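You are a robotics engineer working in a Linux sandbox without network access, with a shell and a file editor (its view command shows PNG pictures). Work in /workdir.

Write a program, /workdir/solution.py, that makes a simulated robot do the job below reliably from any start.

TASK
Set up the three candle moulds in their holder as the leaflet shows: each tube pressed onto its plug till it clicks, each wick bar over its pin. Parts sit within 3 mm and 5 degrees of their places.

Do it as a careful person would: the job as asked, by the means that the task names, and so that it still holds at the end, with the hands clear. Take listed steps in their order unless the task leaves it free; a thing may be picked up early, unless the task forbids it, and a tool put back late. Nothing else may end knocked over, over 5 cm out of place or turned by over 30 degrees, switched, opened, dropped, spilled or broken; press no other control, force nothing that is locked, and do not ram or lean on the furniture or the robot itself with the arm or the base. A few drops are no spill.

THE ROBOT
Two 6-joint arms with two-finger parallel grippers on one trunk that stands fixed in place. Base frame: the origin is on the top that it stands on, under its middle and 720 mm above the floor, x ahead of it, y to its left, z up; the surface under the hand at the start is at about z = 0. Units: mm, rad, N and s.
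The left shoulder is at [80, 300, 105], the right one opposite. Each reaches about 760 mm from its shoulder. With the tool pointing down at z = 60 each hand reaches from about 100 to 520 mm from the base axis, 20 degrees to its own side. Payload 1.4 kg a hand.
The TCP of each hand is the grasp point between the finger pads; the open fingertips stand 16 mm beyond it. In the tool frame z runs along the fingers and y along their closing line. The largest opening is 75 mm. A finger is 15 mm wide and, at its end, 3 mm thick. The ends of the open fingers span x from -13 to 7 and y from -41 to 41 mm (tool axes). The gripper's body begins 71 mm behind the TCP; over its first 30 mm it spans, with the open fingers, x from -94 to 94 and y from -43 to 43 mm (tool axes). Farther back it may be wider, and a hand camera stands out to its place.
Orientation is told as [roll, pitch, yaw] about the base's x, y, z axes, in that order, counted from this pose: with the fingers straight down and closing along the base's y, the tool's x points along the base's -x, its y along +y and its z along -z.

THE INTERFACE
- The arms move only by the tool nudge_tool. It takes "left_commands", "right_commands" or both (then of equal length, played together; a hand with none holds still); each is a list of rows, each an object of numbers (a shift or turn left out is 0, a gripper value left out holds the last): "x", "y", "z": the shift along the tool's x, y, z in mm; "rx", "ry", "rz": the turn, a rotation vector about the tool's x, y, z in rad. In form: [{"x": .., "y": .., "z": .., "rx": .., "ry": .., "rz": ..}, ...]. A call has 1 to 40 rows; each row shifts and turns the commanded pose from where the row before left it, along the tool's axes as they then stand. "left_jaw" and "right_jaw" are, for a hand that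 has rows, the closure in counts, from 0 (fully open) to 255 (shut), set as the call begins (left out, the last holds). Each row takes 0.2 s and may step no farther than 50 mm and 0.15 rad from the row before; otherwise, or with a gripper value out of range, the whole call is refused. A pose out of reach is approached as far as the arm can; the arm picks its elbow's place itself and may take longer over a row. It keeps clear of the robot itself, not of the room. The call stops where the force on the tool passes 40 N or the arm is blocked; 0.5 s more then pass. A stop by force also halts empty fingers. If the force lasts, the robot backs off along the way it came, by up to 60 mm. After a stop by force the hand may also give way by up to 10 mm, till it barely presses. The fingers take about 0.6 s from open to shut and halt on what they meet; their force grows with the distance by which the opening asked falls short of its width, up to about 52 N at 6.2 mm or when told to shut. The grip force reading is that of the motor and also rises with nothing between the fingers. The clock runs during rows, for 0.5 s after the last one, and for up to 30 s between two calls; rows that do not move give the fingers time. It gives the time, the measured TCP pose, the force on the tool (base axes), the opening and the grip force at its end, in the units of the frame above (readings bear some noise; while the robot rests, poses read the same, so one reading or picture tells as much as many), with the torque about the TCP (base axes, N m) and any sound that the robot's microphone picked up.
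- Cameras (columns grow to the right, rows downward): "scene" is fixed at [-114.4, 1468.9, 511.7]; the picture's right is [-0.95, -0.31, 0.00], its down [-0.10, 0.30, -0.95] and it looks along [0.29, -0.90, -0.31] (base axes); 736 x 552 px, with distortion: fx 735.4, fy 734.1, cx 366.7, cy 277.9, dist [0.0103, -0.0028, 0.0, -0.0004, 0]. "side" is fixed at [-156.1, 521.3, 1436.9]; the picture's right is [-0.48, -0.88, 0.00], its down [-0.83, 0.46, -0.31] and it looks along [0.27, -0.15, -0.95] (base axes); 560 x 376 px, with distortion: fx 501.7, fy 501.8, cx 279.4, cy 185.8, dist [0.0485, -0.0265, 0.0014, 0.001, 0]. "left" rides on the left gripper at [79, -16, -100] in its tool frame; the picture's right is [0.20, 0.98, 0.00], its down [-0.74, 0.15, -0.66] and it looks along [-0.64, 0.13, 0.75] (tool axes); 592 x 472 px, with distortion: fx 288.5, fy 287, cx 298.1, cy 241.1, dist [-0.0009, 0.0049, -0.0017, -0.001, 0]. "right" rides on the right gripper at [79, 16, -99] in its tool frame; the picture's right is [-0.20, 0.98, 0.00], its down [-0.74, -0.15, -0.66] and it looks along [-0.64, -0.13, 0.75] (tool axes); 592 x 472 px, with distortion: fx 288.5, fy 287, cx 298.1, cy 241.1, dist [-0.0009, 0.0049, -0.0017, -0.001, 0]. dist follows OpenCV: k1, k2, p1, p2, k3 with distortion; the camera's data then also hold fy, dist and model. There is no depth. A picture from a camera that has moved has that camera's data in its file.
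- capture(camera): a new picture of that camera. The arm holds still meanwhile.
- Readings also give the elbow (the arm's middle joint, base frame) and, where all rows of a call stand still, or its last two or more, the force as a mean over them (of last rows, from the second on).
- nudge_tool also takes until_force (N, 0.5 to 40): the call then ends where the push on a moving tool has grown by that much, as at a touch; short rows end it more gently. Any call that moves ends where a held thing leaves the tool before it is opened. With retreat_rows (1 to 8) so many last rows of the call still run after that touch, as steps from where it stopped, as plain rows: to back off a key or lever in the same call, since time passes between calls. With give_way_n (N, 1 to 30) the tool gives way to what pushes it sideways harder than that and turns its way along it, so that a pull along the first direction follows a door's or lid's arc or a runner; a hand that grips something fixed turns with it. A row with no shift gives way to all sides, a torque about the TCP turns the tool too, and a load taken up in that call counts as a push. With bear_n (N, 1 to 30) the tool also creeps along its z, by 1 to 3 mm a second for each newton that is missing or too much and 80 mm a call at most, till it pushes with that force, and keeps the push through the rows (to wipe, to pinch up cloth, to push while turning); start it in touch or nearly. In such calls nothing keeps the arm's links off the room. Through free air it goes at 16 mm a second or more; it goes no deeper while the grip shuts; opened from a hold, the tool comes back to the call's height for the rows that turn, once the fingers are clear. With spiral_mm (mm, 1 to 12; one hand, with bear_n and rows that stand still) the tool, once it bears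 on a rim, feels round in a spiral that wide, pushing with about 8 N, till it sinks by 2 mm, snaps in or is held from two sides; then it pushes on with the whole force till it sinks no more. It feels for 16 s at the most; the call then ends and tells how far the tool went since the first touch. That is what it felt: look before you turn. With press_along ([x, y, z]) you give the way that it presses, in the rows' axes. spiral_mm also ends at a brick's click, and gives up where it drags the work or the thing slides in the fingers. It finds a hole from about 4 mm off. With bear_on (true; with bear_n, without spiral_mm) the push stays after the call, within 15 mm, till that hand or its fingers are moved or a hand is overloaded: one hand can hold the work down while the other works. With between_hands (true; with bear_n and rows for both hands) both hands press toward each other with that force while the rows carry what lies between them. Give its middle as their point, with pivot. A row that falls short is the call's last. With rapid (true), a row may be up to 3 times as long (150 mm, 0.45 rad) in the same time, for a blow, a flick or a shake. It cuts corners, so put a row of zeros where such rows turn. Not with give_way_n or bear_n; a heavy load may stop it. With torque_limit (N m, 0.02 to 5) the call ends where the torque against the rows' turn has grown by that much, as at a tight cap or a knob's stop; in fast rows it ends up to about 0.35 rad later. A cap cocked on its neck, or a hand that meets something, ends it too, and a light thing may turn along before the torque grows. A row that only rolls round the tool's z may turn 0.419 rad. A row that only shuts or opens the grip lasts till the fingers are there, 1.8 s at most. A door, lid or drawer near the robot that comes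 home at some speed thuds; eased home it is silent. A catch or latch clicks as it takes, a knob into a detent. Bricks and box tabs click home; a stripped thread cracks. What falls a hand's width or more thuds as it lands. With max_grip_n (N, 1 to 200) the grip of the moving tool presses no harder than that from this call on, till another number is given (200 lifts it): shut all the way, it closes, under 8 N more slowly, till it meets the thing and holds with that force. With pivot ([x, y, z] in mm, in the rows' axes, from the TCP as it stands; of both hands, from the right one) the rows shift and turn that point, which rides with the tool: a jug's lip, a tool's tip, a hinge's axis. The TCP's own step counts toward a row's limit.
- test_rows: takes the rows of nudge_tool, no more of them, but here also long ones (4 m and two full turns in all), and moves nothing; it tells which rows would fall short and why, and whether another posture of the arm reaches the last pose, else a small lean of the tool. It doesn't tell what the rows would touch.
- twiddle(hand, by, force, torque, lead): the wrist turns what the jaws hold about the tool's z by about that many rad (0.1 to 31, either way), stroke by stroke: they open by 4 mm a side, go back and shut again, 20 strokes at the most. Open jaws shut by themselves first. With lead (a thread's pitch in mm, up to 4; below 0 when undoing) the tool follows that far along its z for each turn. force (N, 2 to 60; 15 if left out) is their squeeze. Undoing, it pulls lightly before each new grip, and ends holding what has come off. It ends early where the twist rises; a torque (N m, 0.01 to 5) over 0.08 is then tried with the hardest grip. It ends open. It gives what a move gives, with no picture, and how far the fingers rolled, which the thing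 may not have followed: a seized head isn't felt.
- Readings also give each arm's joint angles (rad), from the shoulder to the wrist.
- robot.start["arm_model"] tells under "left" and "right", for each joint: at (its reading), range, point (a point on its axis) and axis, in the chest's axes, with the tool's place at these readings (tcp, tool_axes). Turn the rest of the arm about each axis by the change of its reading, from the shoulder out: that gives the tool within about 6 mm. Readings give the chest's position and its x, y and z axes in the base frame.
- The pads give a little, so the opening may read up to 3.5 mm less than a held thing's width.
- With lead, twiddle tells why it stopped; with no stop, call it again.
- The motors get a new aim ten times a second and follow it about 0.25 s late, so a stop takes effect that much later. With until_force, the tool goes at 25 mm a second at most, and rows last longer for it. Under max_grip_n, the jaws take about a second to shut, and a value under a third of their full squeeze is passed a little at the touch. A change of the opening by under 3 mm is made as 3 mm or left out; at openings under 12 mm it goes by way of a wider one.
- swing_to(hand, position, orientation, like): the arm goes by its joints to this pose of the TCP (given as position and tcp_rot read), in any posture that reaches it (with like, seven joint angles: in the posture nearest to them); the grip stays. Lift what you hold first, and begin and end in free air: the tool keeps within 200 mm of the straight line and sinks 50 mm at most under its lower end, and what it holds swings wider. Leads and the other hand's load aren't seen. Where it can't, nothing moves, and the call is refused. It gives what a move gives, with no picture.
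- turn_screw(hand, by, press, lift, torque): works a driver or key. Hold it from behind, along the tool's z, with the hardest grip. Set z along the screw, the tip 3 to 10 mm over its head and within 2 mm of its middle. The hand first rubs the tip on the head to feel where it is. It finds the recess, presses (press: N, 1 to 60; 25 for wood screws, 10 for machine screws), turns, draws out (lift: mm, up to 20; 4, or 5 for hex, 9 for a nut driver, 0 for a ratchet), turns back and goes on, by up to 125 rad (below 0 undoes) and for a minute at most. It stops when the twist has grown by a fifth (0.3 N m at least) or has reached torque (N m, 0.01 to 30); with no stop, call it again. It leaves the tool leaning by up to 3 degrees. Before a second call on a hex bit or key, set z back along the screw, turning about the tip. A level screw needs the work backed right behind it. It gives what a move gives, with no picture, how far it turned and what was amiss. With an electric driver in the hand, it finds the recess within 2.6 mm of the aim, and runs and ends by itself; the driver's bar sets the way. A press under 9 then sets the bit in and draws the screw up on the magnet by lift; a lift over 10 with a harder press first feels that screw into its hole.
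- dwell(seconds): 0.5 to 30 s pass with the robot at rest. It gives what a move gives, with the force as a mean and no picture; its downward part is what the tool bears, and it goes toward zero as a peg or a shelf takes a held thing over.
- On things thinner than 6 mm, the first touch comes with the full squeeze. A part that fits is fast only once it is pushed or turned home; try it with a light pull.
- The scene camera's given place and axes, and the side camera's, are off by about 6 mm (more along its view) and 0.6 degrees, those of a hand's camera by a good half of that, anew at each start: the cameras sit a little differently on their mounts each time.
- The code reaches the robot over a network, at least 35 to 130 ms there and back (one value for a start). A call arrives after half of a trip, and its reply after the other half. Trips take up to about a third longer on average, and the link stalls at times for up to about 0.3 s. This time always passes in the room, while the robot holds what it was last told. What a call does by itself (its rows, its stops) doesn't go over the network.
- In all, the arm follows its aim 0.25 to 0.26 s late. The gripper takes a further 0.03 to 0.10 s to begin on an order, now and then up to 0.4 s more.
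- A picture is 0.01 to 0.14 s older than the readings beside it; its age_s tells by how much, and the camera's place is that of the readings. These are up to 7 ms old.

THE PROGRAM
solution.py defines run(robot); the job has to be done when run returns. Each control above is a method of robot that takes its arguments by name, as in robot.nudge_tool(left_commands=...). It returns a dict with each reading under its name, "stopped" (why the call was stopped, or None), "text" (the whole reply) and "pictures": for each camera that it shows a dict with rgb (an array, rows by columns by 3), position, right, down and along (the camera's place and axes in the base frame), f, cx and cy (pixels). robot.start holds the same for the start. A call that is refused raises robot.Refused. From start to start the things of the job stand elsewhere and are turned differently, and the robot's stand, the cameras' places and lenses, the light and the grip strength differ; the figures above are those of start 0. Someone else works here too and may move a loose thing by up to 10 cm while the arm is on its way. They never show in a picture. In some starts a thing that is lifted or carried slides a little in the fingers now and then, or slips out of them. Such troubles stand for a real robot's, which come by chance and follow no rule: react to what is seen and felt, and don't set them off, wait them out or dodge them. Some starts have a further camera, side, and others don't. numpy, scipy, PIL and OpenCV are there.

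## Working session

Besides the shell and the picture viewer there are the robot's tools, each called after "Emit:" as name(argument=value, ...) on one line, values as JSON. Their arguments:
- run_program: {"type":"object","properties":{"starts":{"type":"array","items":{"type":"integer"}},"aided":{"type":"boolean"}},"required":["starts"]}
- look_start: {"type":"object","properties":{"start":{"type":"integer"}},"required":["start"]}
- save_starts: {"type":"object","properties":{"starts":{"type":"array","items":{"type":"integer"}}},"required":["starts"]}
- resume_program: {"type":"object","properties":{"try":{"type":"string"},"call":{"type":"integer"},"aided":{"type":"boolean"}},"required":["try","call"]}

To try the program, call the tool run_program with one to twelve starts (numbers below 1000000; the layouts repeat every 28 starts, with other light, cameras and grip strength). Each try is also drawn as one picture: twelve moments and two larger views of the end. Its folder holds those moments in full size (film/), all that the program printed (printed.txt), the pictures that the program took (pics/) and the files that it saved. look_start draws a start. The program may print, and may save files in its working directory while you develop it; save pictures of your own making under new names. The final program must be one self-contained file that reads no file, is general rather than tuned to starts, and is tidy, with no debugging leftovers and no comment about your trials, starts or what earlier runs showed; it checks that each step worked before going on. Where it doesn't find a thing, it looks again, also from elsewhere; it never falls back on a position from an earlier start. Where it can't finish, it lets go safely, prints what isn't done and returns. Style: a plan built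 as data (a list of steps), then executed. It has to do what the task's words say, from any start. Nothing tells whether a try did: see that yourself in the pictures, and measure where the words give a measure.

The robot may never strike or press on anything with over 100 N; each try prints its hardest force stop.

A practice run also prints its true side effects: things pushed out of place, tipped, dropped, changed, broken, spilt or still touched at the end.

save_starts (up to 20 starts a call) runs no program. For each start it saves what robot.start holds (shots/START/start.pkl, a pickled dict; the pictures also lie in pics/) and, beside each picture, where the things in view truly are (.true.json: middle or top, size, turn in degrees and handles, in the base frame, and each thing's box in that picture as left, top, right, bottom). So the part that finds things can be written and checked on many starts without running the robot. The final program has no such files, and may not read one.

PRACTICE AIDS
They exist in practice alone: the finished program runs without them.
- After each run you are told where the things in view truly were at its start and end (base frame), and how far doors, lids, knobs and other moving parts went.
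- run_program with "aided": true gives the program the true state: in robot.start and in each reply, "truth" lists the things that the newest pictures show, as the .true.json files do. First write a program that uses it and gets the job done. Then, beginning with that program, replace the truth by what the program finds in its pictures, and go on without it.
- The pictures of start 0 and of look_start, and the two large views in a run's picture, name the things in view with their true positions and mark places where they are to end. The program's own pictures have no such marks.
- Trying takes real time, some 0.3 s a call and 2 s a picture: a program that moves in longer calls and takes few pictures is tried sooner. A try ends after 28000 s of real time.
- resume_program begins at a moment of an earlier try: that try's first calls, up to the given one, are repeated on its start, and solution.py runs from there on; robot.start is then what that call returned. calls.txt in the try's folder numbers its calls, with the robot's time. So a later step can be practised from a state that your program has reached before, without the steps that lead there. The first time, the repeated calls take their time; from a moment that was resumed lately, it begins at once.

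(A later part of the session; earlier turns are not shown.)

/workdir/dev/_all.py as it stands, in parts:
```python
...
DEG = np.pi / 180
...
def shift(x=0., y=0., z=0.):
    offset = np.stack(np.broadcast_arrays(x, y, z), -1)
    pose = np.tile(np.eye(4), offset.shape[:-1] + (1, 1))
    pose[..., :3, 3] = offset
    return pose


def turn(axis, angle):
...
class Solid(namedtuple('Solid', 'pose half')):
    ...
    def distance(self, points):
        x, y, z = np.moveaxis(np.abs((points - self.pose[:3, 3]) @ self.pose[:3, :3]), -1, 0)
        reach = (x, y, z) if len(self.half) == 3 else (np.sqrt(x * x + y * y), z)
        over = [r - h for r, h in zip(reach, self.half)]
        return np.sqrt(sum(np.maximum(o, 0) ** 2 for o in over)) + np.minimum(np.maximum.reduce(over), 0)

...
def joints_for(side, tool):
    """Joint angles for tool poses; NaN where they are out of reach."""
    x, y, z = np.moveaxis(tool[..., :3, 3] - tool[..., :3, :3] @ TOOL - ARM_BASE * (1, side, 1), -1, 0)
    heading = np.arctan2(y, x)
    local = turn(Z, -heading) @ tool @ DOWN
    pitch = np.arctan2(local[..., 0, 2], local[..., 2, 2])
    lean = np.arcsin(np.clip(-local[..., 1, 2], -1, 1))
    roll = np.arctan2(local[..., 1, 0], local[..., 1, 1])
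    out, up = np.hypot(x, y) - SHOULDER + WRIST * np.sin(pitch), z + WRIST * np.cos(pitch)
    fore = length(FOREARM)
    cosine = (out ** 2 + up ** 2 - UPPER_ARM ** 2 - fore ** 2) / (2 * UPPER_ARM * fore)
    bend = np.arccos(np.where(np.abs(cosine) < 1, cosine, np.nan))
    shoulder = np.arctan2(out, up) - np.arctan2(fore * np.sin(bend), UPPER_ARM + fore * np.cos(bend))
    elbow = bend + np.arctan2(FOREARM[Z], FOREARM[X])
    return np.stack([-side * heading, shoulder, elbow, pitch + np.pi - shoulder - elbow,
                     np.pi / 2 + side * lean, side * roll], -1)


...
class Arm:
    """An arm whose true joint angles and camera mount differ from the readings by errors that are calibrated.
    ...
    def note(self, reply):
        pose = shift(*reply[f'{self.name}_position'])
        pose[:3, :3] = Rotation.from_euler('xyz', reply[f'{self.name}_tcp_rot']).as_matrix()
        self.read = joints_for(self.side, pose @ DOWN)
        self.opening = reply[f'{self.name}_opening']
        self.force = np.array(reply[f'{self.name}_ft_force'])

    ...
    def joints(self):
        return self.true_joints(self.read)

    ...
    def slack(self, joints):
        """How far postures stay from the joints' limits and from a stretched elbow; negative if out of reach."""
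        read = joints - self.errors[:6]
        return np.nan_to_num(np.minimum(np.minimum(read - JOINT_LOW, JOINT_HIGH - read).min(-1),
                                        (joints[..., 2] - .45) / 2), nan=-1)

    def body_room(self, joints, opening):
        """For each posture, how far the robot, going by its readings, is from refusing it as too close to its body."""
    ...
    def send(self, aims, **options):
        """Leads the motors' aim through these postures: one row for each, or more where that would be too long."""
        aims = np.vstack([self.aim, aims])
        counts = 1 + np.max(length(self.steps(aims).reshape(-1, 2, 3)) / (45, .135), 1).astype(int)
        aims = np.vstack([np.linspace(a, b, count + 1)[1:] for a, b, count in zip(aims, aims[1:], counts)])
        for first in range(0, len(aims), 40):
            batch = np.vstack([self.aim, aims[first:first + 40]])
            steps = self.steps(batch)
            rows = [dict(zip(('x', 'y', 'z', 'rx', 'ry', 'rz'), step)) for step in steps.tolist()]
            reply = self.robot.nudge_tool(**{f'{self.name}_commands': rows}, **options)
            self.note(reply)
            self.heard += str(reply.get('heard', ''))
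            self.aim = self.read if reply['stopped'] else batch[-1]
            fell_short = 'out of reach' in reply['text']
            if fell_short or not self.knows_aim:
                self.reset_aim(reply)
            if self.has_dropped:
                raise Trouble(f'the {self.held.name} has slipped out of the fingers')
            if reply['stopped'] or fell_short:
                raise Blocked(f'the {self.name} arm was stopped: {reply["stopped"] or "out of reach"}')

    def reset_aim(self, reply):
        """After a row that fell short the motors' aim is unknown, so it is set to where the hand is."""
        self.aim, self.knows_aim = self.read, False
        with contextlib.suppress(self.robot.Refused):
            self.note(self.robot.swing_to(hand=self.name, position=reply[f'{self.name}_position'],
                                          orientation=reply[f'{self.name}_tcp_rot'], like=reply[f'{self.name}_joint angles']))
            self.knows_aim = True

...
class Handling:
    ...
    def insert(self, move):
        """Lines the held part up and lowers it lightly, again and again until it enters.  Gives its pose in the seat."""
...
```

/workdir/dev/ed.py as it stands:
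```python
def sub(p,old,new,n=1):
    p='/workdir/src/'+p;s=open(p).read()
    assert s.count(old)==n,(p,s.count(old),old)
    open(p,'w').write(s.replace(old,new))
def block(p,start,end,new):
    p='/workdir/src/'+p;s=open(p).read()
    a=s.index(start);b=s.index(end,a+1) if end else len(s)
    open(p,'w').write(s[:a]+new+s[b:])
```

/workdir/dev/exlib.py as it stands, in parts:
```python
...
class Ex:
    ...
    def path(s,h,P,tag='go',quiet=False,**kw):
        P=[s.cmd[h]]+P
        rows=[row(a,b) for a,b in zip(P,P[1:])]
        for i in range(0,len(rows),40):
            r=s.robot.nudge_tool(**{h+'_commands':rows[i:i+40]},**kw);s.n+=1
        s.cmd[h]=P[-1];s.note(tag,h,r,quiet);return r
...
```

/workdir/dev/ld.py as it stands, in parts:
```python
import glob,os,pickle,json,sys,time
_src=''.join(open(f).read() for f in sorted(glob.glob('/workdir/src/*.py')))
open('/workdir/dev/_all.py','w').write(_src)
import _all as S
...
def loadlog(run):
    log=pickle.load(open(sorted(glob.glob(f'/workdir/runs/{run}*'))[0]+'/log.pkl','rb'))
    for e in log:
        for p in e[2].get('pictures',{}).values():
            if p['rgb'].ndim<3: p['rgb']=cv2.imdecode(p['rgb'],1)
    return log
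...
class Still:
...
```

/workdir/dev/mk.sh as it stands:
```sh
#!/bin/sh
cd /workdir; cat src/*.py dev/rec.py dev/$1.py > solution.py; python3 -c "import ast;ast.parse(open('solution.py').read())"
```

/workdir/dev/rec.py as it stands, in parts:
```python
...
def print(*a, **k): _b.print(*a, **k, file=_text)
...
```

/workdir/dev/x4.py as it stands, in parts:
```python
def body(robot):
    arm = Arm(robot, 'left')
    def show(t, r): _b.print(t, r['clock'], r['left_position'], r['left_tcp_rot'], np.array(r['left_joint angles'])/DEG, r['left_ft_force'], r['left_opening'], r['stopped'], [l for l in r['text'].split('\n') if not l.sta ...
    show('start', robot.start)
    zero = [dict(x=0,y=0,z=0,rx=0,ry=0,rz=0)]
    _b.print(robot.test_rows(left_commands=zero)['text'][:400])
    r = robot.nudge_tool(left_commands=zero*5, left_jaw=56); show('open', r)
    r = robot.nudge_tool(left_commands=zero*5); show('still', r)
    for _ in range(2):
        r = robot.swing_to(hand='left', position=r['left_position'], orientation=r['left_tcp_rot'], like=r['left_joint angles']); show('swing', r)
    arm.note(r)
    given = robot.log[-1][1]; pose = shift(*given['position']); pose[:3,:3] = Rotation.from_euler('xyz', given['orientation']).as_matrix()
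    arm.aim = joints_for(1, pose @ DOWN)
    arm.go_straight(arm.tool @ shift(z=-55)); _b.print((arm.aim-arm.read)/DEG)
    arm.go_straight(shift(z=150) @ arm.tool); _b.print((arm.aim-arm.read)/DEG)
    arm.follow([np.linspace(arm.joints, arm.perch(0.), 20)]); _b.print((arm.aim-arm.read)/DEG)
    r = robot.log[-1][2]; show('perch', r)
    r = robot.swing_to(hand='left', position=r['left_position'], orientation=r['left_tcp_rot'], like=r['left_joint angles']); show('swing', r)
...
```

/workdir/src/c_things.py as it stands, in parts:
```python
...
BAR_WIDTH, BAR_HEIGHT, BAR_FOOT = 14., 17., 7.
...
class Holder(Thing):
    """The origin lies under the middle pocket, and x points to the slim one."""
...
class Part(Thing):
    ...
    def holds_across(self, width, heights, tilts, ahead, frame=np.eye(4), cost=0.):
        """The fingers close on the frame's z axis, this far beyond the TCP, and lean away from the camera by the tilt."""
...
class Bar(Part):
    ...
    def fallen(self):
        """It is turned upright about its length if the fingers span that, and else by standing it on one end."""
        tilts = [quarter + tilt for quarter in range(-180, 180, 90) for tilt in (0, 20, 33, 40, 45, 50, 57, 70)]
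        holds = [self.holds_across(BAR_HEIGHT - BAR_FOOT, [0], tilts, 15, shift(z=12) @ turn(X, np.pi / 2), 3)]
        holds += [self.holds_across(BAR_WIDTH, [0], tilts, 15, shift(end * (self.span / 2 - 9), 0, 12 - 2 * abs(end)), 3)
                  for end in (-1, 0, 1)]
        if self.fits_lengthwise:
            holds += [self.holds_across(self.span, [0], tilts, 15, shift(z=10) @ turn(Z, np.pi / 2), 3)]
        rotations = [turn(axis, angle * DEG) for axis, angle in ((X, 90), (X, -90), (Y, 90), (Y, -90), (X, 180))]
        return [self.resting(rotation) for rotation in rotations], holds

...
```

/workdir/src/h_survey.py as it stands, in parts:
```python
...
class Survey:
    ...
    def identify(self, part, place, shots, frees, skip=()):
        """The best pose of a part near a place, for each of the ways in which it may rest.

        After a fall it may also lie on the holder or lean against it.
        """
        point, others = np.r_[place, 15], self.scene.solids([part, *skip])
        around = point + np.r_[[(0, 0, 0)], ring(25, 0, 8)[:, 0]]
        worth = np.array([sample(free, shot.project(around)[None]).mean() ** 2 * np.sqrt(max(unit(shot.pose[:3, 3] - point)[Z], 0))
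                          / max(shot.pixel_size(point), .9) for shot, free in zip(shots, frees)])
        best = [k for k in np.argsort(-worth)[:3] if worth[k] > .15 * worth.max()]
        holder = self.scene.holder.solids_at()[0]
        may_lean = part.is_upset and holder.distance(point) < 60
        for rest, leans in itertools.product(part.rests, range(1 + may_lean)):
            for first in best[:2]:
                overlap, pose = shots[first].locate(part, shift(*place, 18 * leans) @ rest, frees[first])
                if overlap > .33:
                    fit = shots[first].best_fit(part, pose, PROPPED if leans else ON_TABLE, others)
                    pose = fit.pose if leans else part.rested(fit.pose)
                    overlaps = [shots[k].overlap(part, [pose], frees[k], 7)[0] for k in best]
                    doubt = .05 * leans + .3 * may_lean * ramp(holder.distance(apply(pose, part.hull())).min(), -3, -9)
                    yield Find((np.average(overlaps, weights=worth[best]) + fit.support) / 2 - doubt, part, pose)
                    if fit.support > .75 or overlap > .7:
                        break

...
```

```bash
cd /workdir; cat > /tmp/o.py <<'E'
import sys;sys.path.insert(0,'/workdir/dev')
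from ld import *
for run in sys.argv[1:]:
    log=loadlog(run)
    for i,(n,k,r) in enumerate(log):
        if 'out of reach' in r.get('text',''):
            name='left' if 'left_commands' in k else 'right'
            t=r['text'];j=t.index('out of reach')
            print(run,i,n,len(k[name+'_commands']),t[max(0,j-200):j+300].replace('\n',' | '))
            arm=Arm(Still(log),name);arm.note(r)
            print('  after',np.degrees(r[name+'_joint angles']), 'body room',arm.body_room(arm.joints[None],20), 'slack',arm.slack(arm.joints)/DEG)
            print([np.round(list(x.values()),2) for x in k[name+'_commands']])
E
OMP_NUM_THREADS=1 python3 /tmp/o.py 028_start55 028_start61 023_start32 023_start35
```

```text
028_start55 359 nudge_tool 6 2.2] | right_torque: [-0.07, -0.07, 0.02] | right_opening: 75.0 | right_gripper_force: 0.1 | right_joint angles: [-2.005, 0.054, 0.0, 2.442, 1.086, 0.953, 0.935] | right_elbow: [46.1, -331.0, 369.0] | right hand out of reach, approached as far as the arm can: row 5 (row 5: the arm would meet the robot's body; short by 3.0 mm and 0.017 rad) | right joints allow a turn about the tool's z of: [0.0, -3.316] | chest position: [-0.1, -0.1, 104.7] | chest axes: [[1.0, 0.0, 0.0], [0.0, 1.0, 0.0], [0.0, 0.0, 1.0]]
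  after [-114.88    3.09    0.    139.92   62.22   54.6    53.57] body room [33.59] slack 25.936082888804155
[array([-8.02, -5.1 ,  3.29,  0.02, -0.03,  0.01]), array([-17.61,  -9.21,   6.76,   0.03,  -0.04,   0.04]), array([-19.96, -11.33,   8.8 ,   0.04,  -0.05,   0.04]), array([-16.14,  -9.82,   8.31,   0.04,  -0.04,   0.04]), array([-5.5 , -3.42,  3.2 ,  0.01, -0.01,  0.01]), array([-0.,  0., -0.,  0., -0.,  0.])]
028_start55 363 nudge_tool 6 , 1.7] | right_torque: [0.04, 0.04, 0.0] | right_opening: 75.0 | right_gripper_force: 0.1 | right_joint angles: [-1.937, -0.079, 0.0, 2.445, 1.089, 1.054, 1.047] | right_elbow: [60.2, -299.0, 368.1] | right hand out of reach, approached as far as the arm can: row 5 (row 5: the arm would meet the robot's body; short by 5.0 mm and 0.017 rad) | right joints allow a turn about the tool's z of: [0.0, -3.491] | chest position: [-0.1, -0.1, 104.7] | chest axes: [[1.0, 0.0, 0.0], [0.0, 1.0, 0.0], [0.0, 0.0, 1.0]]
  after [-110.98   -4.53    0.    140.09   62.4    60.39   59.99] body room [37.22] slack 25.689634231196475
[array([ 4.08, -1.97, 13.33,  0.02,  0.04,  0.03]), array([ 1.23, -0.97, 19.99,  0.03,  0.03,  0.06]), array([ 1.88, -3.14, 23.23,  0.04,  0.03,  0.07]), array([ 1.51, -4.28, 19.4 ,  0.04,  0.02,  0.06]), array([ 0.39, -1.8 ,  6.77,  0.01,  0.01,  0.02]), array([ 0.,  0.,  0.,  0.,  0., -0.])]
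028_start61 206 nudge_tool 6  0.0] | right_torque: [-0.02, -0.02, -0.05] | right_opening: 75.0 | right_gripper_force: 0.1 | right_joint angles: [1.405, 0.674, 0.0, 1.309, 0.649, 2.34, 1.236] | right_elbow: [90.9, -118.1, 311.0] | right hand out of reach, approached as far as the arm can: row 3 (row 3: the arm would meet the robot's body; short by 4.0 mm and 0.0 rad) | right joints allow a turn about the tool's z of: [0.698, 0.0] | chest position: [0.0, -0.0, 105.2] | chest axes: [[1.0, 0.0, 0.0], [0.0, 1.0, 0.0], [0.0, 0.0, 1.0]]
  after [ 80.5   38.62   0.    75.    37.18 134.07  70.82] body room [13.86] slack 24.885339053844056
[array([ 2.52,  0.57,  1.97, -0.  ,  0.01, -0.  ]), array([ 0.08, -0.5 ,  9.77,  0.  ,  0.  , -0.  ]), array([-0.57,  0.27, 11.16,  0.  ,  0.  , -0.  ]), array([ 0.06, -0.47,  9.78,  0.  ,  0.  , -0.  ]), array([ 0.02, -0.16,  3.45,  0.  ,  0.  , -0.  ]), array([ 0.,  0.,  0., -0.,  0.,  0.])]
023_start32 334 nudge_tool 15 , -2.9, 0.8] | left_torque: [0.05, 0.05, -0.08] | left_opening: 75.0 | left_gripper_force: 0.0 | left_joint angles: [1.222, -0.452, 0.0, 2.405, 1.145, 1.52, -0.899] | left_elbow: [26.8, 390.0, 342.0] | left hand out of reach, approached as far as the arm can: row 12 (row 12: the arm would meet the robot's body; short by 3.0 mm and 0.035 rad) | right_position: [159.5, -465.6, 245.6] | right_tcp_rot: [0.012, -0.47, -1.059] | right_ft_force: [0.6, -1.0, 0.0] | right_torque: [0.01, -0.01, -0.01] | right_opening: 58.8 | rig
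  after [ 70.02 -25.9    0.   137.8   65.6   87.09 -51.51] body room [17.88] slack 22.327364358451472
[array([ 5.65, -1.57,  0.89, -0.  ,  0.01, -0.05]), array([ 4.02, -4.71,  3.94, -0.  ,  0.01, -0.08]), array([ 4.72, -5.33,  4.67, -0.  ,  0.01, -0.1 ]), array([ 4.73, -5.07,  4.71, -0.  ,  0.01, -0.1 ]), array([ 4.74, -4.8 ,  4.75, -0.  ,  0.01, -0.1 ]), array([ 4.72, -4.55,  4.79, -0.  ,  0.01, -0.1 ]), array([ 4.7 , -4.3 ,  4.83, -0.  ,  0.01, -0.1 ]), array([ 4.67, -4.05,  4.86, -0.  ,  0.01, -0.1 ]), array([ 4.63, -3.81,  4.9 , -0.  ,  0.01, -0.1 ]), array([ 4.57, -3.57,  4.93, -0.01,  0.01, -0.1 ]), array([ 4.51, -3.34,  4.96, -0.01,  0.01, -0.1 ]), array([ 4.44, -3.12,  4.99, -0.01,  0.01, -0.1 ]), array([ 3.73, -2.45,  4.26, -0.01,  0.01, -0.08]), array([ 1.32, -0.8 ,  1.51, -0.  ,  0.  , -0.03]), array([0., 0., 0., 0., 0., 0.])]
023_start35 353 nudge_tool 5 .2, 0.2, 1.6] | left_torque: [0.01, -0.04, 0.05] | left_opening: 75.0 | left_gripper_force: 0.0 | left_joint angles: [1.71, -0.332, 0.0, 2.351, 0.892, 1.909, 1.093] | left_elbow: [68.9, 365.0, 354.9] | left hand out of reach, approached as far as the arm can: row 4 (row 4: the arm would meet the robot's body; short by 7.0 mm and 0.017 rad) | right_position: [157.3, -471.3, 243.1] | right_tcp_rot: [0.005, -0.462, -1.056] | right_ft_force: [0.9, 0.3, -0.1] | right_torque: [-0.03, 0.0, -0.02] | right_opening: 68.6 | right
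  after [ 97.98 -19.02   0.   134.7   51.11 109.38  62.62] body room [3.2] slack 36.78433038182863
[array([ 7.37, -3.29,  9.28, -0.02,  0.03,  0.03]), array([ 13.04, -10.16,  19.  ,  -0.01,   0.04,   0.04]), array([13.84, -8.3 , 19.36, -0.01,  0.03,  0.04]), array([ 4.95, -2.57,  6.94, -0.  ,  0.01,  0.01]), array([-0.,  0., -0.,  0., -0.,  0.])]
023_start35 357 nudge_tool 13  -1.2, 1.3] | left_torque: [-0.04, -0.06, 0.03] | left_opening: 75.0 | left_gripper_force: 0.0 | left_joint angles: [2.157, -0.319, 0.0, 2.452, 0.942, 2.402, 1.583] | left_elbow: [95.0, 351.9, 356.0] | left hand out of reach, approached as far as the arm can: row 12 (row 12: the arm would meet the robot's body; short by 7.0 mm and 0.017 rad) | right_position: [157.2, -471.3, 243.1] | right_tcp_rot: [0.005, -0.462, -1.056] | right_ft_force: [0.3, -0.2, -0.4] | right_torque: [-0.03, 0.0, -0.02] | right_opening: 68.6 | ri
  after [123.59 -18.28   0.   140.49  53.97 137.62  90.7 ] body room [12.54] slack 27.40634502343069
[array([-0.9 ,  5.39,  4.79, -0.02, -0.02,  0.04]), array([-3.49,  7.9 ,  7.13, -0.02, -0.05,  0.06]), array([-3.72,  8.93,  7.78, -0.02, -0.06,  0.07]), array([-3.29,  8.52,  7.18, -0.02, -0.06,  0.08]), array([-2.93,  8.08,  6.61, -0.02, -0.06,  0.08]), array([-2.2 ,  6.52,  5.19, -0.01, -0.05,  0.07]), array([-0.66,  2.23,  1.76, -0.  , -0.02,  0.02]), array([ 8.35, -3.31,  2.08,  0.  ,  0.02,  0.01]), array([21.86, -4.55,  6.73, -0.  ,  0.04,  0.05]), array([25.56, -4.46,  8.92,  0.  ,  0.05,  0.06]), array([21.48, -3.14,  8.58,  0.  ,  0.04,  0.05]), array([ 7.46, -1.05,  3.33,  0.  ,  0.02,  0.02]), array([-0.,  0.,  0., -0., -0.,  0.])]
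```

```bash
cd /workdir; cat dev/pics.py; cat dev/g1.py; OMP_NUM_THREADS=1 python3 dev/pics.py 3 028_start61:576-624; ls runs/028_start61 | head
```

```text
from ld import *
# pics.py cols RUN:a-b ...
cols=int(sys.argv[1]);ims=[]
for spec in sys.argv[2:]:
    run,r=spec.split(':');a,b=map(int,r.split('-'));log=loadlog(run)
    ims+=[label(p['rgb'].copy(),f'{run} {i} {n}') for i,e in enumerate(log) if a<=i<=b and e[0]=='capture' for n,p in e[2]['pictures'].items()]
save('pics/a.png',sheet(ims,cols,1600//cols if cols>2 else None))
from ld import *
# g1.py RUN part-index call,call,... : finds a fallen part in these shots
run,k=sys.argv[1],int(sys.argv[2]);calls=[int(c) for c in sys.argv[3].split(',')]
scene,sv=shots_from(run);every=list(sv.shots)
scene,sv=calibrated(run,26);s=int(run.split('start')[1]);t=truth({8:36}.get(s%28,s%28))
part=scene.parts[k]
for p in scene.parts: p.pose=true_pose(p,t[TN[p.name]])
for p in scene.parts[:k]: p.pose=scene.seat(p);p.is_seated=True
shots=[x for x in every if x.call in calls]
for x in shots: x.arm=[a for a in scene.arms if a.name==x.arm.name][0];x.place()
part.upset();sv.lose(part,scene.seat(part)[:3,3]);T=time.time()
sv.find_on_base(part,shots[-1]);print('on base',part.pose is not None)
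part.pose=None;sv.find_parts(shots);print(time.time()-T)
for f in sorted(sv.finds,key=lambda f:-f.score)[:6]: print(f.part.name,round(f.score,2),f.pose[:3,3],f.pose[:3,2])
f=max(sv.finds,key=lambda f:f.score)
save('pics/a.png',sheet([overlay(x,[(f.part,f.pose,scene.solids([part]))],2) for x in shots[:4]],2,800))
calls.txt
dbg.txt
film
film.png
log.pkl
pics
printed.txt
solution.py
```

View /workdir/pics/a.png

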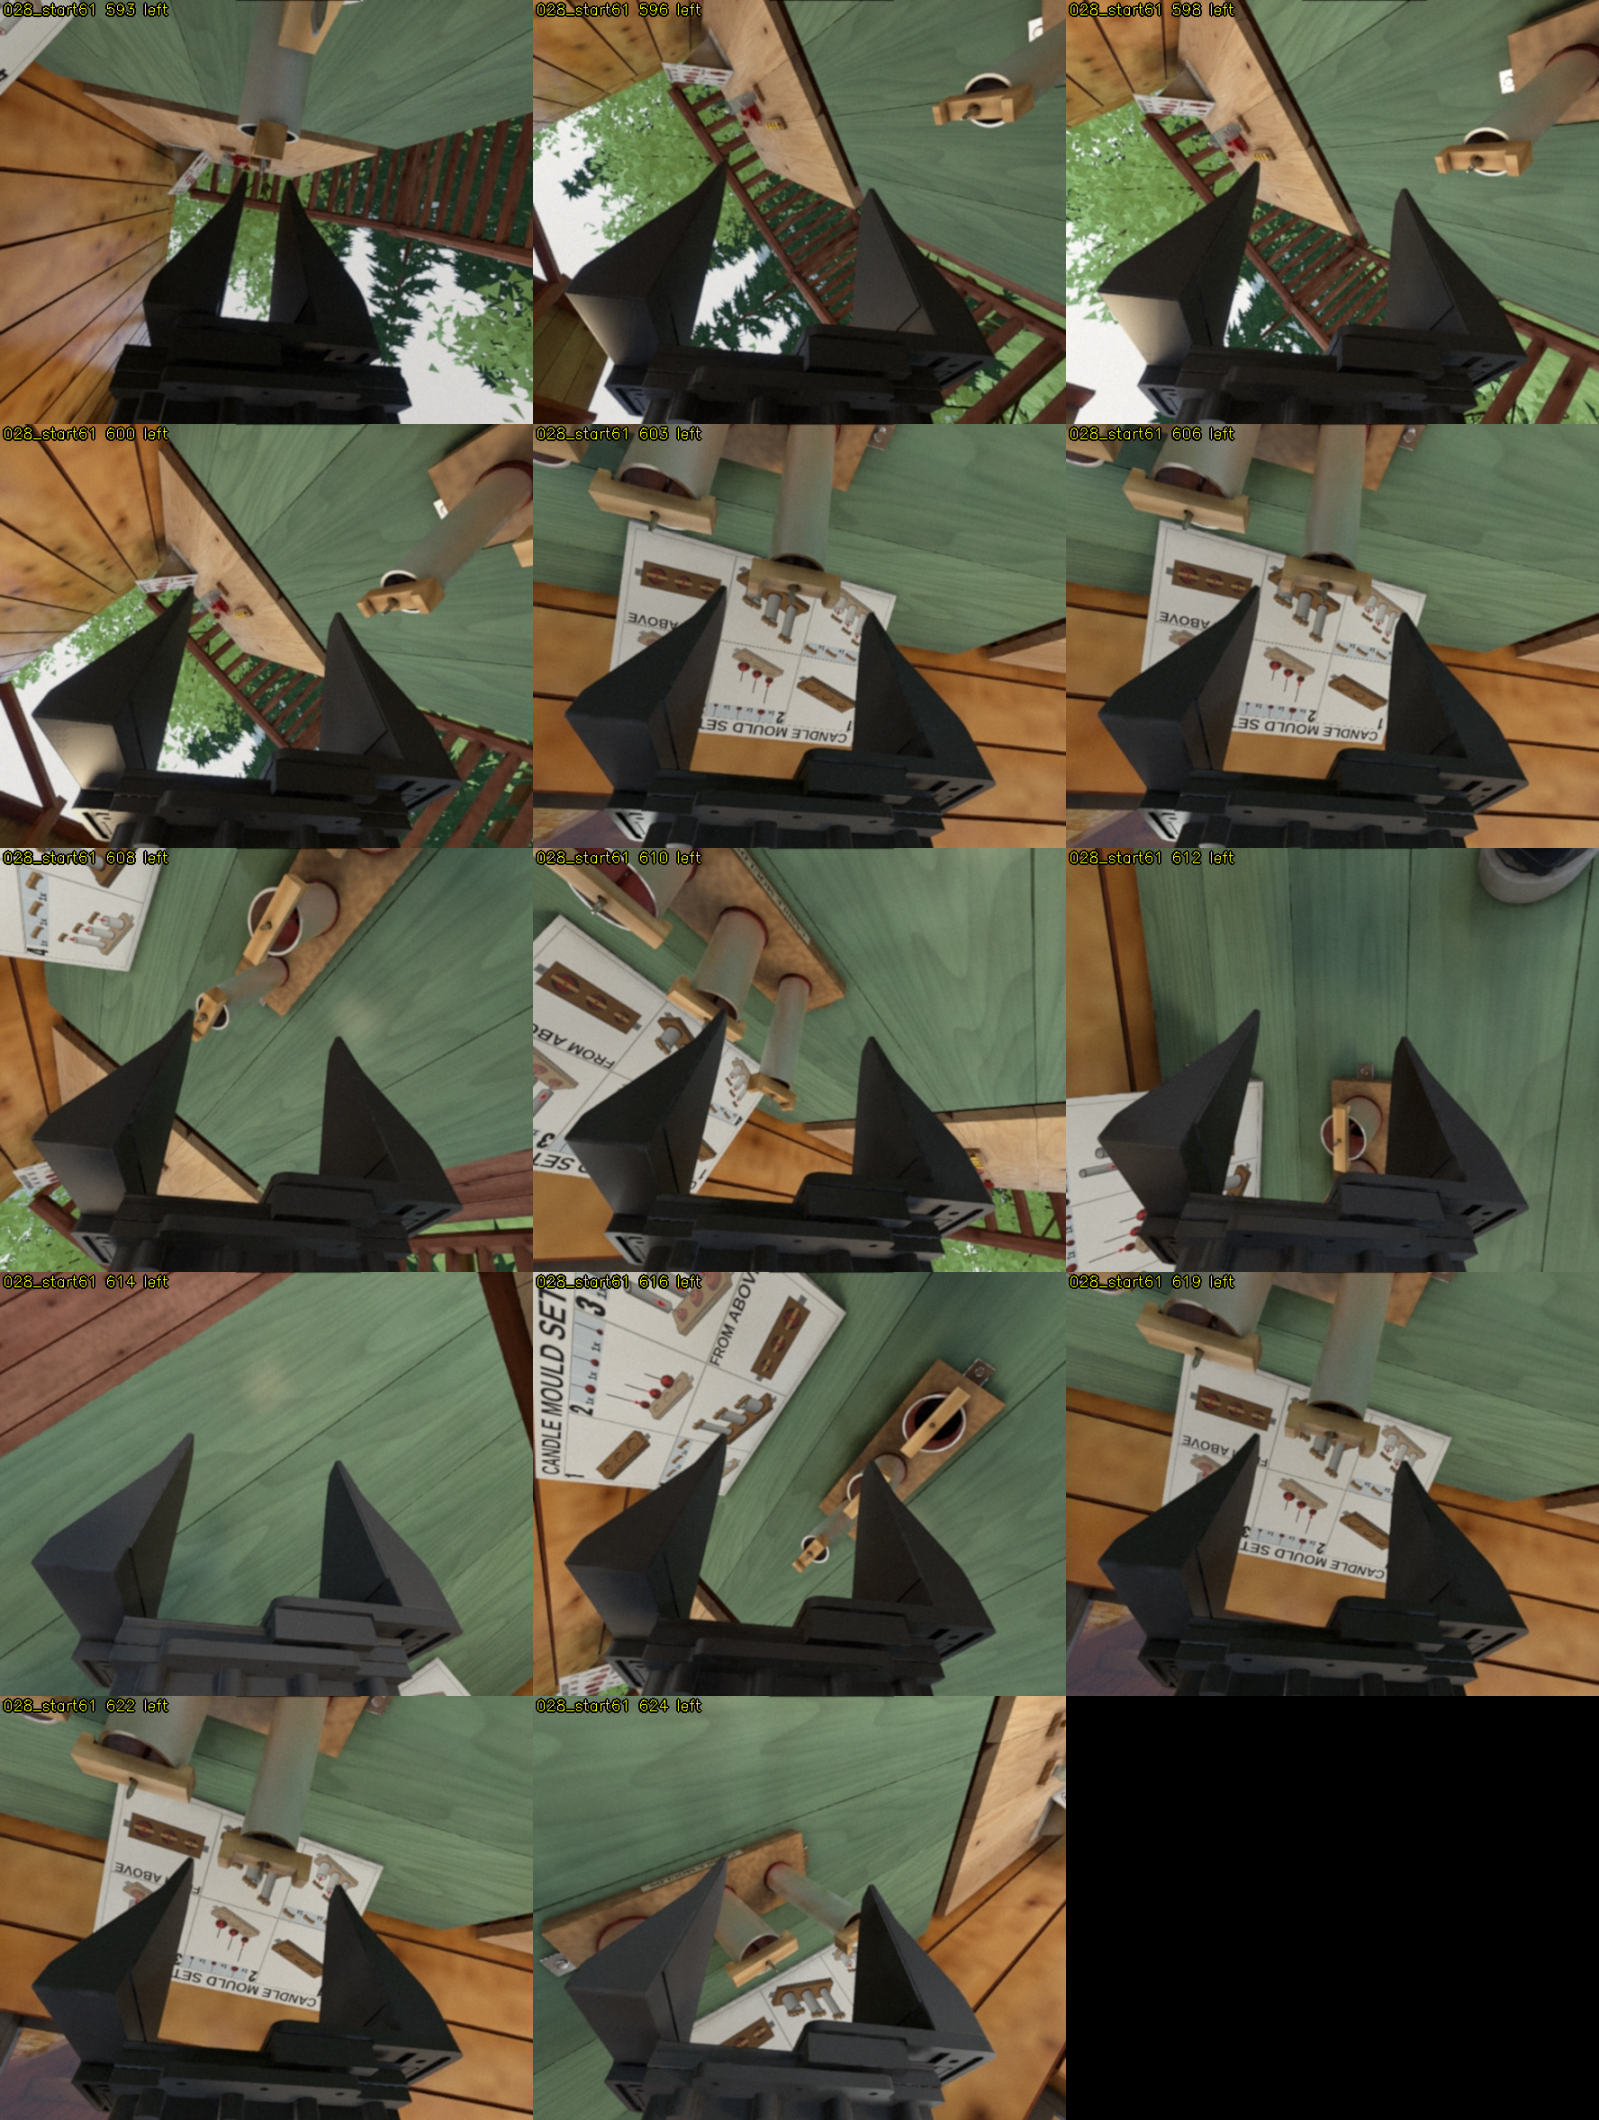

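```bash
cd /workdir; grep -n "short bar" runs/028_start61/dbg.txt | head -40 | cut -c1-260
```

```text
166:    inspect long bar [('long bar', 0.91), ('middle bar', 0.81), ('short bar', 0.75)] [-0.7 -1.9]
175:    inspect long bar [('long bar', 0.94), ('long bar', 0.89), ('long bar', 0.63), ('long bar', 0.59), ('long bar', 0.66), ('long bar', 0.59), ('long bar', 0.43), ('long bar', 0.41), ('long bar', 0.51), ('long bar', 0.37), ('long bar', 0.76), ('long bar', 0
190:    inspect middle bar [('middle bar', 0.87), ('short bar', 0.72)] [ 2.   -1.52]
205:    inspect short bar [('short bar', 0.93)] [-0.82 -3.23]
206:494 move short bar left w 14.0 hold [ 6.43  0.   22.66] -40 from [ 106.74 -111.92    0.  ] to [466.01 213.38 153.  ] True (24, 24)
207:    see short bar 0.94 7.5 [-0.13 -0.57  0.26  1.37  1.02 -0.11]
208:    see short bar 0.96 10.3 [-0.21  0.61 -1.04  0.62  0.33  0.11]
210:    held short bar 0.97 8.3 [ 0.28  0.03 -0.2   0.11 -0.47  0.1 ]
211:DROP 506 short bar [ 141. -103.   31.]
212:508 Trouble in the step "lay the short bar over its pin": the short bar has slipped out of the fingers
213:   missing ['short bar']
214:    inspect short bar [('short bar', 0.73), ('short bar', 0.62), ('short bar', 0.61), ('short bar', 0.44), ('short bar', 0.43), ('short bar', 0.84)] [ 0.63 -4.45]
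215:518 move short bar left w 14.0 hold [27.64  0.   -1.49] -40 from [134.9  -90.84  17.  ] to [ 320. -120.   27.] False (59, 23)
216:    see short bar 0.69 5.1 [ 1.71 -0.99  0.53 -0.44  0.    0.07]
217:    see short bar 0.71 4.9 [-1.19 -1.19  0.19 -0.27  0.05 -0.  ]
219:    held short bar 1.0 2.1 [-0.09 -0.07 -0.51  0.02 -0.01 -0.05]
220:    held short bar 0.83 4.9 [ 0.36  0.03 -0.31 -0.13  0.54 -0.11]
221:    inspect short bar [('short bar', 0.46), ('short bar', 0.58), ('short bar', 0.61), ('short bar', 0.63), ('short bar', 0.65), ('short bar', 0.41)] [-0.42 -3.98]
222:540 move short bar left w 14.0 hold [-8.19  0.   20.74] 55 from [ 319.36 -123.44   27.  ] to [466.01 213.38 153.  ] True (23, 23)
223:    see short bar 0.39 -0.5 [ 0.48  0.3   0.47 -0.43  0.11 -0.66]
224:548 Trouble in the step "lay the short bar over its pin": the short bar is not seen where it should be
225:    inspect short bar [('short bar', 0.55), ('short bar', 0.63), ('short bar', 0.58), ('short bar', 0.6), ('short bar', 0.64), ('short bar', 0.54)] [-10.68   1.03]
226:552 move short bar right w 14.0 hold [-9.06  0.   19.23] 65 from [ 307.02 -118.2    27.  ] to [466.01 213.38 153.  ] True (26, 26)
227:    see short bar 0.26 -2.7 [ 4.03 -0.27  0.28 -0.15 -0.48 -5.06]
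228:558 Trouble in the step "lay the short bar over its pin": the short bar is not seen where it should be
229:    inspect short bar [('short bar', 0.52), ('short bar', 0.51), ('short bar', 0.48), ('short bar', 0.62), ('short bar', 0.6), ('short bar', 0.49)] [-11.03 -21.05]
230:561 move short bar left w 14.0 hold [-8.19  0.   20.74] 55 from [ 304.84 -138.57   27.  ] to [466.01 213.38 153.  ] True (23, 23)
231:    see short bar 0.65 2.5 [ 4.22  3.42 -1.44 -0.11  0.07  0.97]
232:    see short bar 0.62 2.9 [ 0.34 -0.12  0.65 -0.08  0.03 -0.28]
234:    held short bar 0.77 2.9 [-0.09 -0.08  0.17 -0.56 -0.74  0.29]
235:    held short bar 0.79 4.0 [-0.52  0.07 -1.22 -0.1  -3.42 -0.  ]
236:    held short bar 0.78 2.8 [ 0.58 -0.11  0.79 -0.23  2.92  0.01]
247:    see short bar 0.74 3.3 [ 0.41  2.64  6.49 -0.34  0.67  3.27]
248:  check short bar [2.15 1.54 6.5  0.23 0.7  3.27]
250:    see short bar 0.52 1.9 [ 1.13  1.19  6.03  0.12 -0.49 -0.42]
252:    see short bar 0.54 2.4 [ 0.84  1.34  5.82  0.94  0.24 -0.15]
253:  check short bar [ 1.52  0.32  5.83  0.83 -0.5  -0.15]
255:    see short bar 0.49 1.0 [ 1.27  1.72  5.84  0.64 -0.16 -0.57]
256:601 Trouble in the step "lay the short bar over its pin": the short bar does not sit as it should
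257:601 move short bar left w 54.0 hold [-0.   -5.   20.66] 30 from [466.63 215.34 156.17] to [466.01 213.38 153.  ] True (20, 20)
```

```bash
cd /workdir; cat > /tmp/e.py <<'E'
import sys;sys.path.insert(0,'/workdir/dev')
from ed import *
sub('c_things.py',"""        holds = [self.holds_across(BAR_HEIGHT - BAR_FOOT, [0], tilts, 15, shift(z=12) @ turn(X, np.pi / 2), 3)]
""","""        holds = [self.holds_across(BAR_HEIGHT, [0], tilts, 15, shift(self.span / 2 - 5, 0, BAR_HEIGHT / 2) @ turn(X, roll), 3)
                 for roll in (-np.pi / 2, np.pi / 2)]
""")
sub('h_survey.py',"may_lean = part.is_upset and holder.distance(point) < 60","may_lean = part.is_upset and part.colour != Holder.colour and holder.distance(point) < 60")
E
python3 /tmp/e.py; time OMP_NUM_THREADS=1 python3 dev/p2.py bars 30
```

```text
0 L0 long bar rest0 [438.  91.] e4 c18 (0s) lw14t5/5>5
1 L1 middle bar rest2 [281. 253.] e8 c57 (70s) lw17t0/0>0 rw17t-0/-33>57 lw14t-50/40>-50
2 L2 short bar rest0 [342. -80.] e4 c16 (1s) lw54t20/20>20
3 L3 long bar rest0 [ 252. -138.] e4 c17 (0s) rw14t15/15>15
4 L4 middle bar rest2 [316. 217.] e16 c58 (24s) lw64t50/40>40 lw64t50/-40>50
5 L5 short bar rest2 [207. -29.] e8 c42 (13s) lw17t0/0>0 lw54t50/-40>50
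6 L6 long bar rest2 [ 172. -126.] e8 c54 (24s) lw17t-0/33>-57 rw14t45/-45>45 rw14t10/10>10
7 L7 middle bar rest5 [358. 131.] e13 c46 (23s) rw14t-33/33>-57 rw14t55/-35>55
8 L9 short bar rest2 [529. 137.] e13 c48 (12s) lw17t0/20>20 lw54t50/-40>50
9 L10 long bar rest2 [133. 363.] e12 c40 (16s) lw17t-0/-33>57 rw14t45/-45>45
10 L11 middle bar rest0 [273. 166.] e6 c18 (0s) lw64t30/30>30
11 L12 short bar rest2 [525. 128.] e10 c47 (25s) lw17t0/0>0 lw54t50/-40>50
12 L13 long bar rest1 [529. 177.] e11 c60 (37s) lw17t0/20>20 rw17t-0/-20>70 rw14t45/-45>45
13 L14 middle bar rest5 [ 344. -165.] e16 c49 (26s) lw14t-40/40>-50 lw14t50/-40>50
14 L15 short bar rest2 [ 329. -134.] e8 c43 (13s) rw17t0/0>0 lw54t50/-40>50
15 L16 long bar rest5 [259. 180.] e12 c42 (15s) rw14t-33/33>-57 rw14t65/-25>65
16 L17 middle bar rest1 [ 152. -191.] e13 c51 (18s) lw17t-0/20>20 rw64t50/-40>50
17 L18 short bar rest2 [292. 114.] e8 c30 (9s) lw54t-45/45>-45
18 L19 long bar rest5 [254. 212.] e13 c63 (50s) lw14t-20/20>20 lw14t33/-33>57 rw14t45/-45>45
19 L20 middle bar rest1 [421. 253.] e9 c45 (24s) lw17t-0/40>-50 rw14t45/-45>45
20 L21 short bar rest5 [403.  60.] e12 c65 (70s) lw54t-0/0>0 lw14t33/-33>57 rw14t50/-40>50
21 L22 long bar rest1 [141.  54.] e9 c58 (41s) rw17t0/20>20 rw17t-0/-33>57 rw14t45/-45>45
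22 L23 middle bar rest0 [552. 192.] e9 c20 (0s) lw64t40/40>40
23 L24 short bar rest1 [375. 219.] e12 c23 (0s) lw54t50/-40>50
24 L25 long bar rest2 [530. 238.] e10 c39 (18s) lw17t-0/-33>57 rw14t45/-45>45
25 L26 middle bar rest1 [ 470. -125.] e9 c47 (15s) rw17t0/20>20 rw64t50/-40>50
26 L27 short bar rest0 [ 408. -224.] e4 c23 (0s) lw14t45/45>45
27 L36 long bar rest1 [ 117. -163.] e8 c38 (30s) rw17t-0/-33>57 rw14t-35/55>-35
28 L0 middle bar rest2 [239. 221.] e13 c53 (26s) lw17t-0/20>20 lw64t50/-40>50
29 L1 short bar rest5 [204.   7.] e11 c45 (28s) rw14t-40/40>-50 lw14t-45/45>-45
real	5m29.274s
user	9m5.006s
sys	0m8.419s
```

```bash
cd /workdir; cat > dev/final.py <<'E'
import glob,re,ast,sys
src=''.join(open(f).read() for f in sorted(glob.glob('/workdir/src/*.py')))
src=''.join(l for l in src.splitlines(True) if not l.rstrip().endswith('#DBG'))
src=re.sub(r'\n{4,}','\n\n\n',src).rstrip()+'\n'
tree=ast.parse(src)
open(sys.argv[1] if len(sys.argv)>1 else '/workdir/solution.py','w').write(src)
# unused names
defs=set()
for n in ast.walk(tree):
    if isinstance(n,(ast.FunctionDef,ast.ClassDef)): defs.add(n.name)
    elif isinstance(n,ast.Name) and isinstance(n.ctx,ast.Store): defs.add(n.id)
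    elif isinstance(n,ast.Attribute) and isinstance(n.ctx,ast.Store): defs.add(n.attr)
    elif isinstance(n,ast.arg): defs.add(n.arg)
    elif isinstance(n,ast.alias): defs.add((n.asname or n.name).split('.')[0])
used={n.id for n in ast.walk(tree) if isinstance(n,ast.Name) and isinstance(n.ctx,ast.Load)}|{n.attr for n in ast.walk(tree) if isinstance(n,ast.Attribute) and isinstance(n.ctx,ast.Load)}
print('unused:',sorted(defs-used))
L=src.splitlines();print(len(L),'lines; longest',max(map(len,L)),'; over 130:',sum(len(l)>130 for l in L),'; over 120:',sum(len(l)>120 for l in L))
print('prints:',[l.strip()[:80] for l in L if 'print(' in l])
E
python3 dev/final.py /tmp/final.py; python3 -m pyflakes /tmp/final.py 2>&1 | head; sh dev/mk.sh x3
```

```text
unused: ['_', 'run']
2132 lines; longest 141 ; over 130: 11 ; over 120: 54
prints: ['print(f\'Trouble in the step "{step.aim}": {trouble}\')', "print('Not done:', '; '.join(step.aim for step in plan[:-1] or plan))", "print('The three moulds are set up.')"]
python3.13: No module named pyflakes
```

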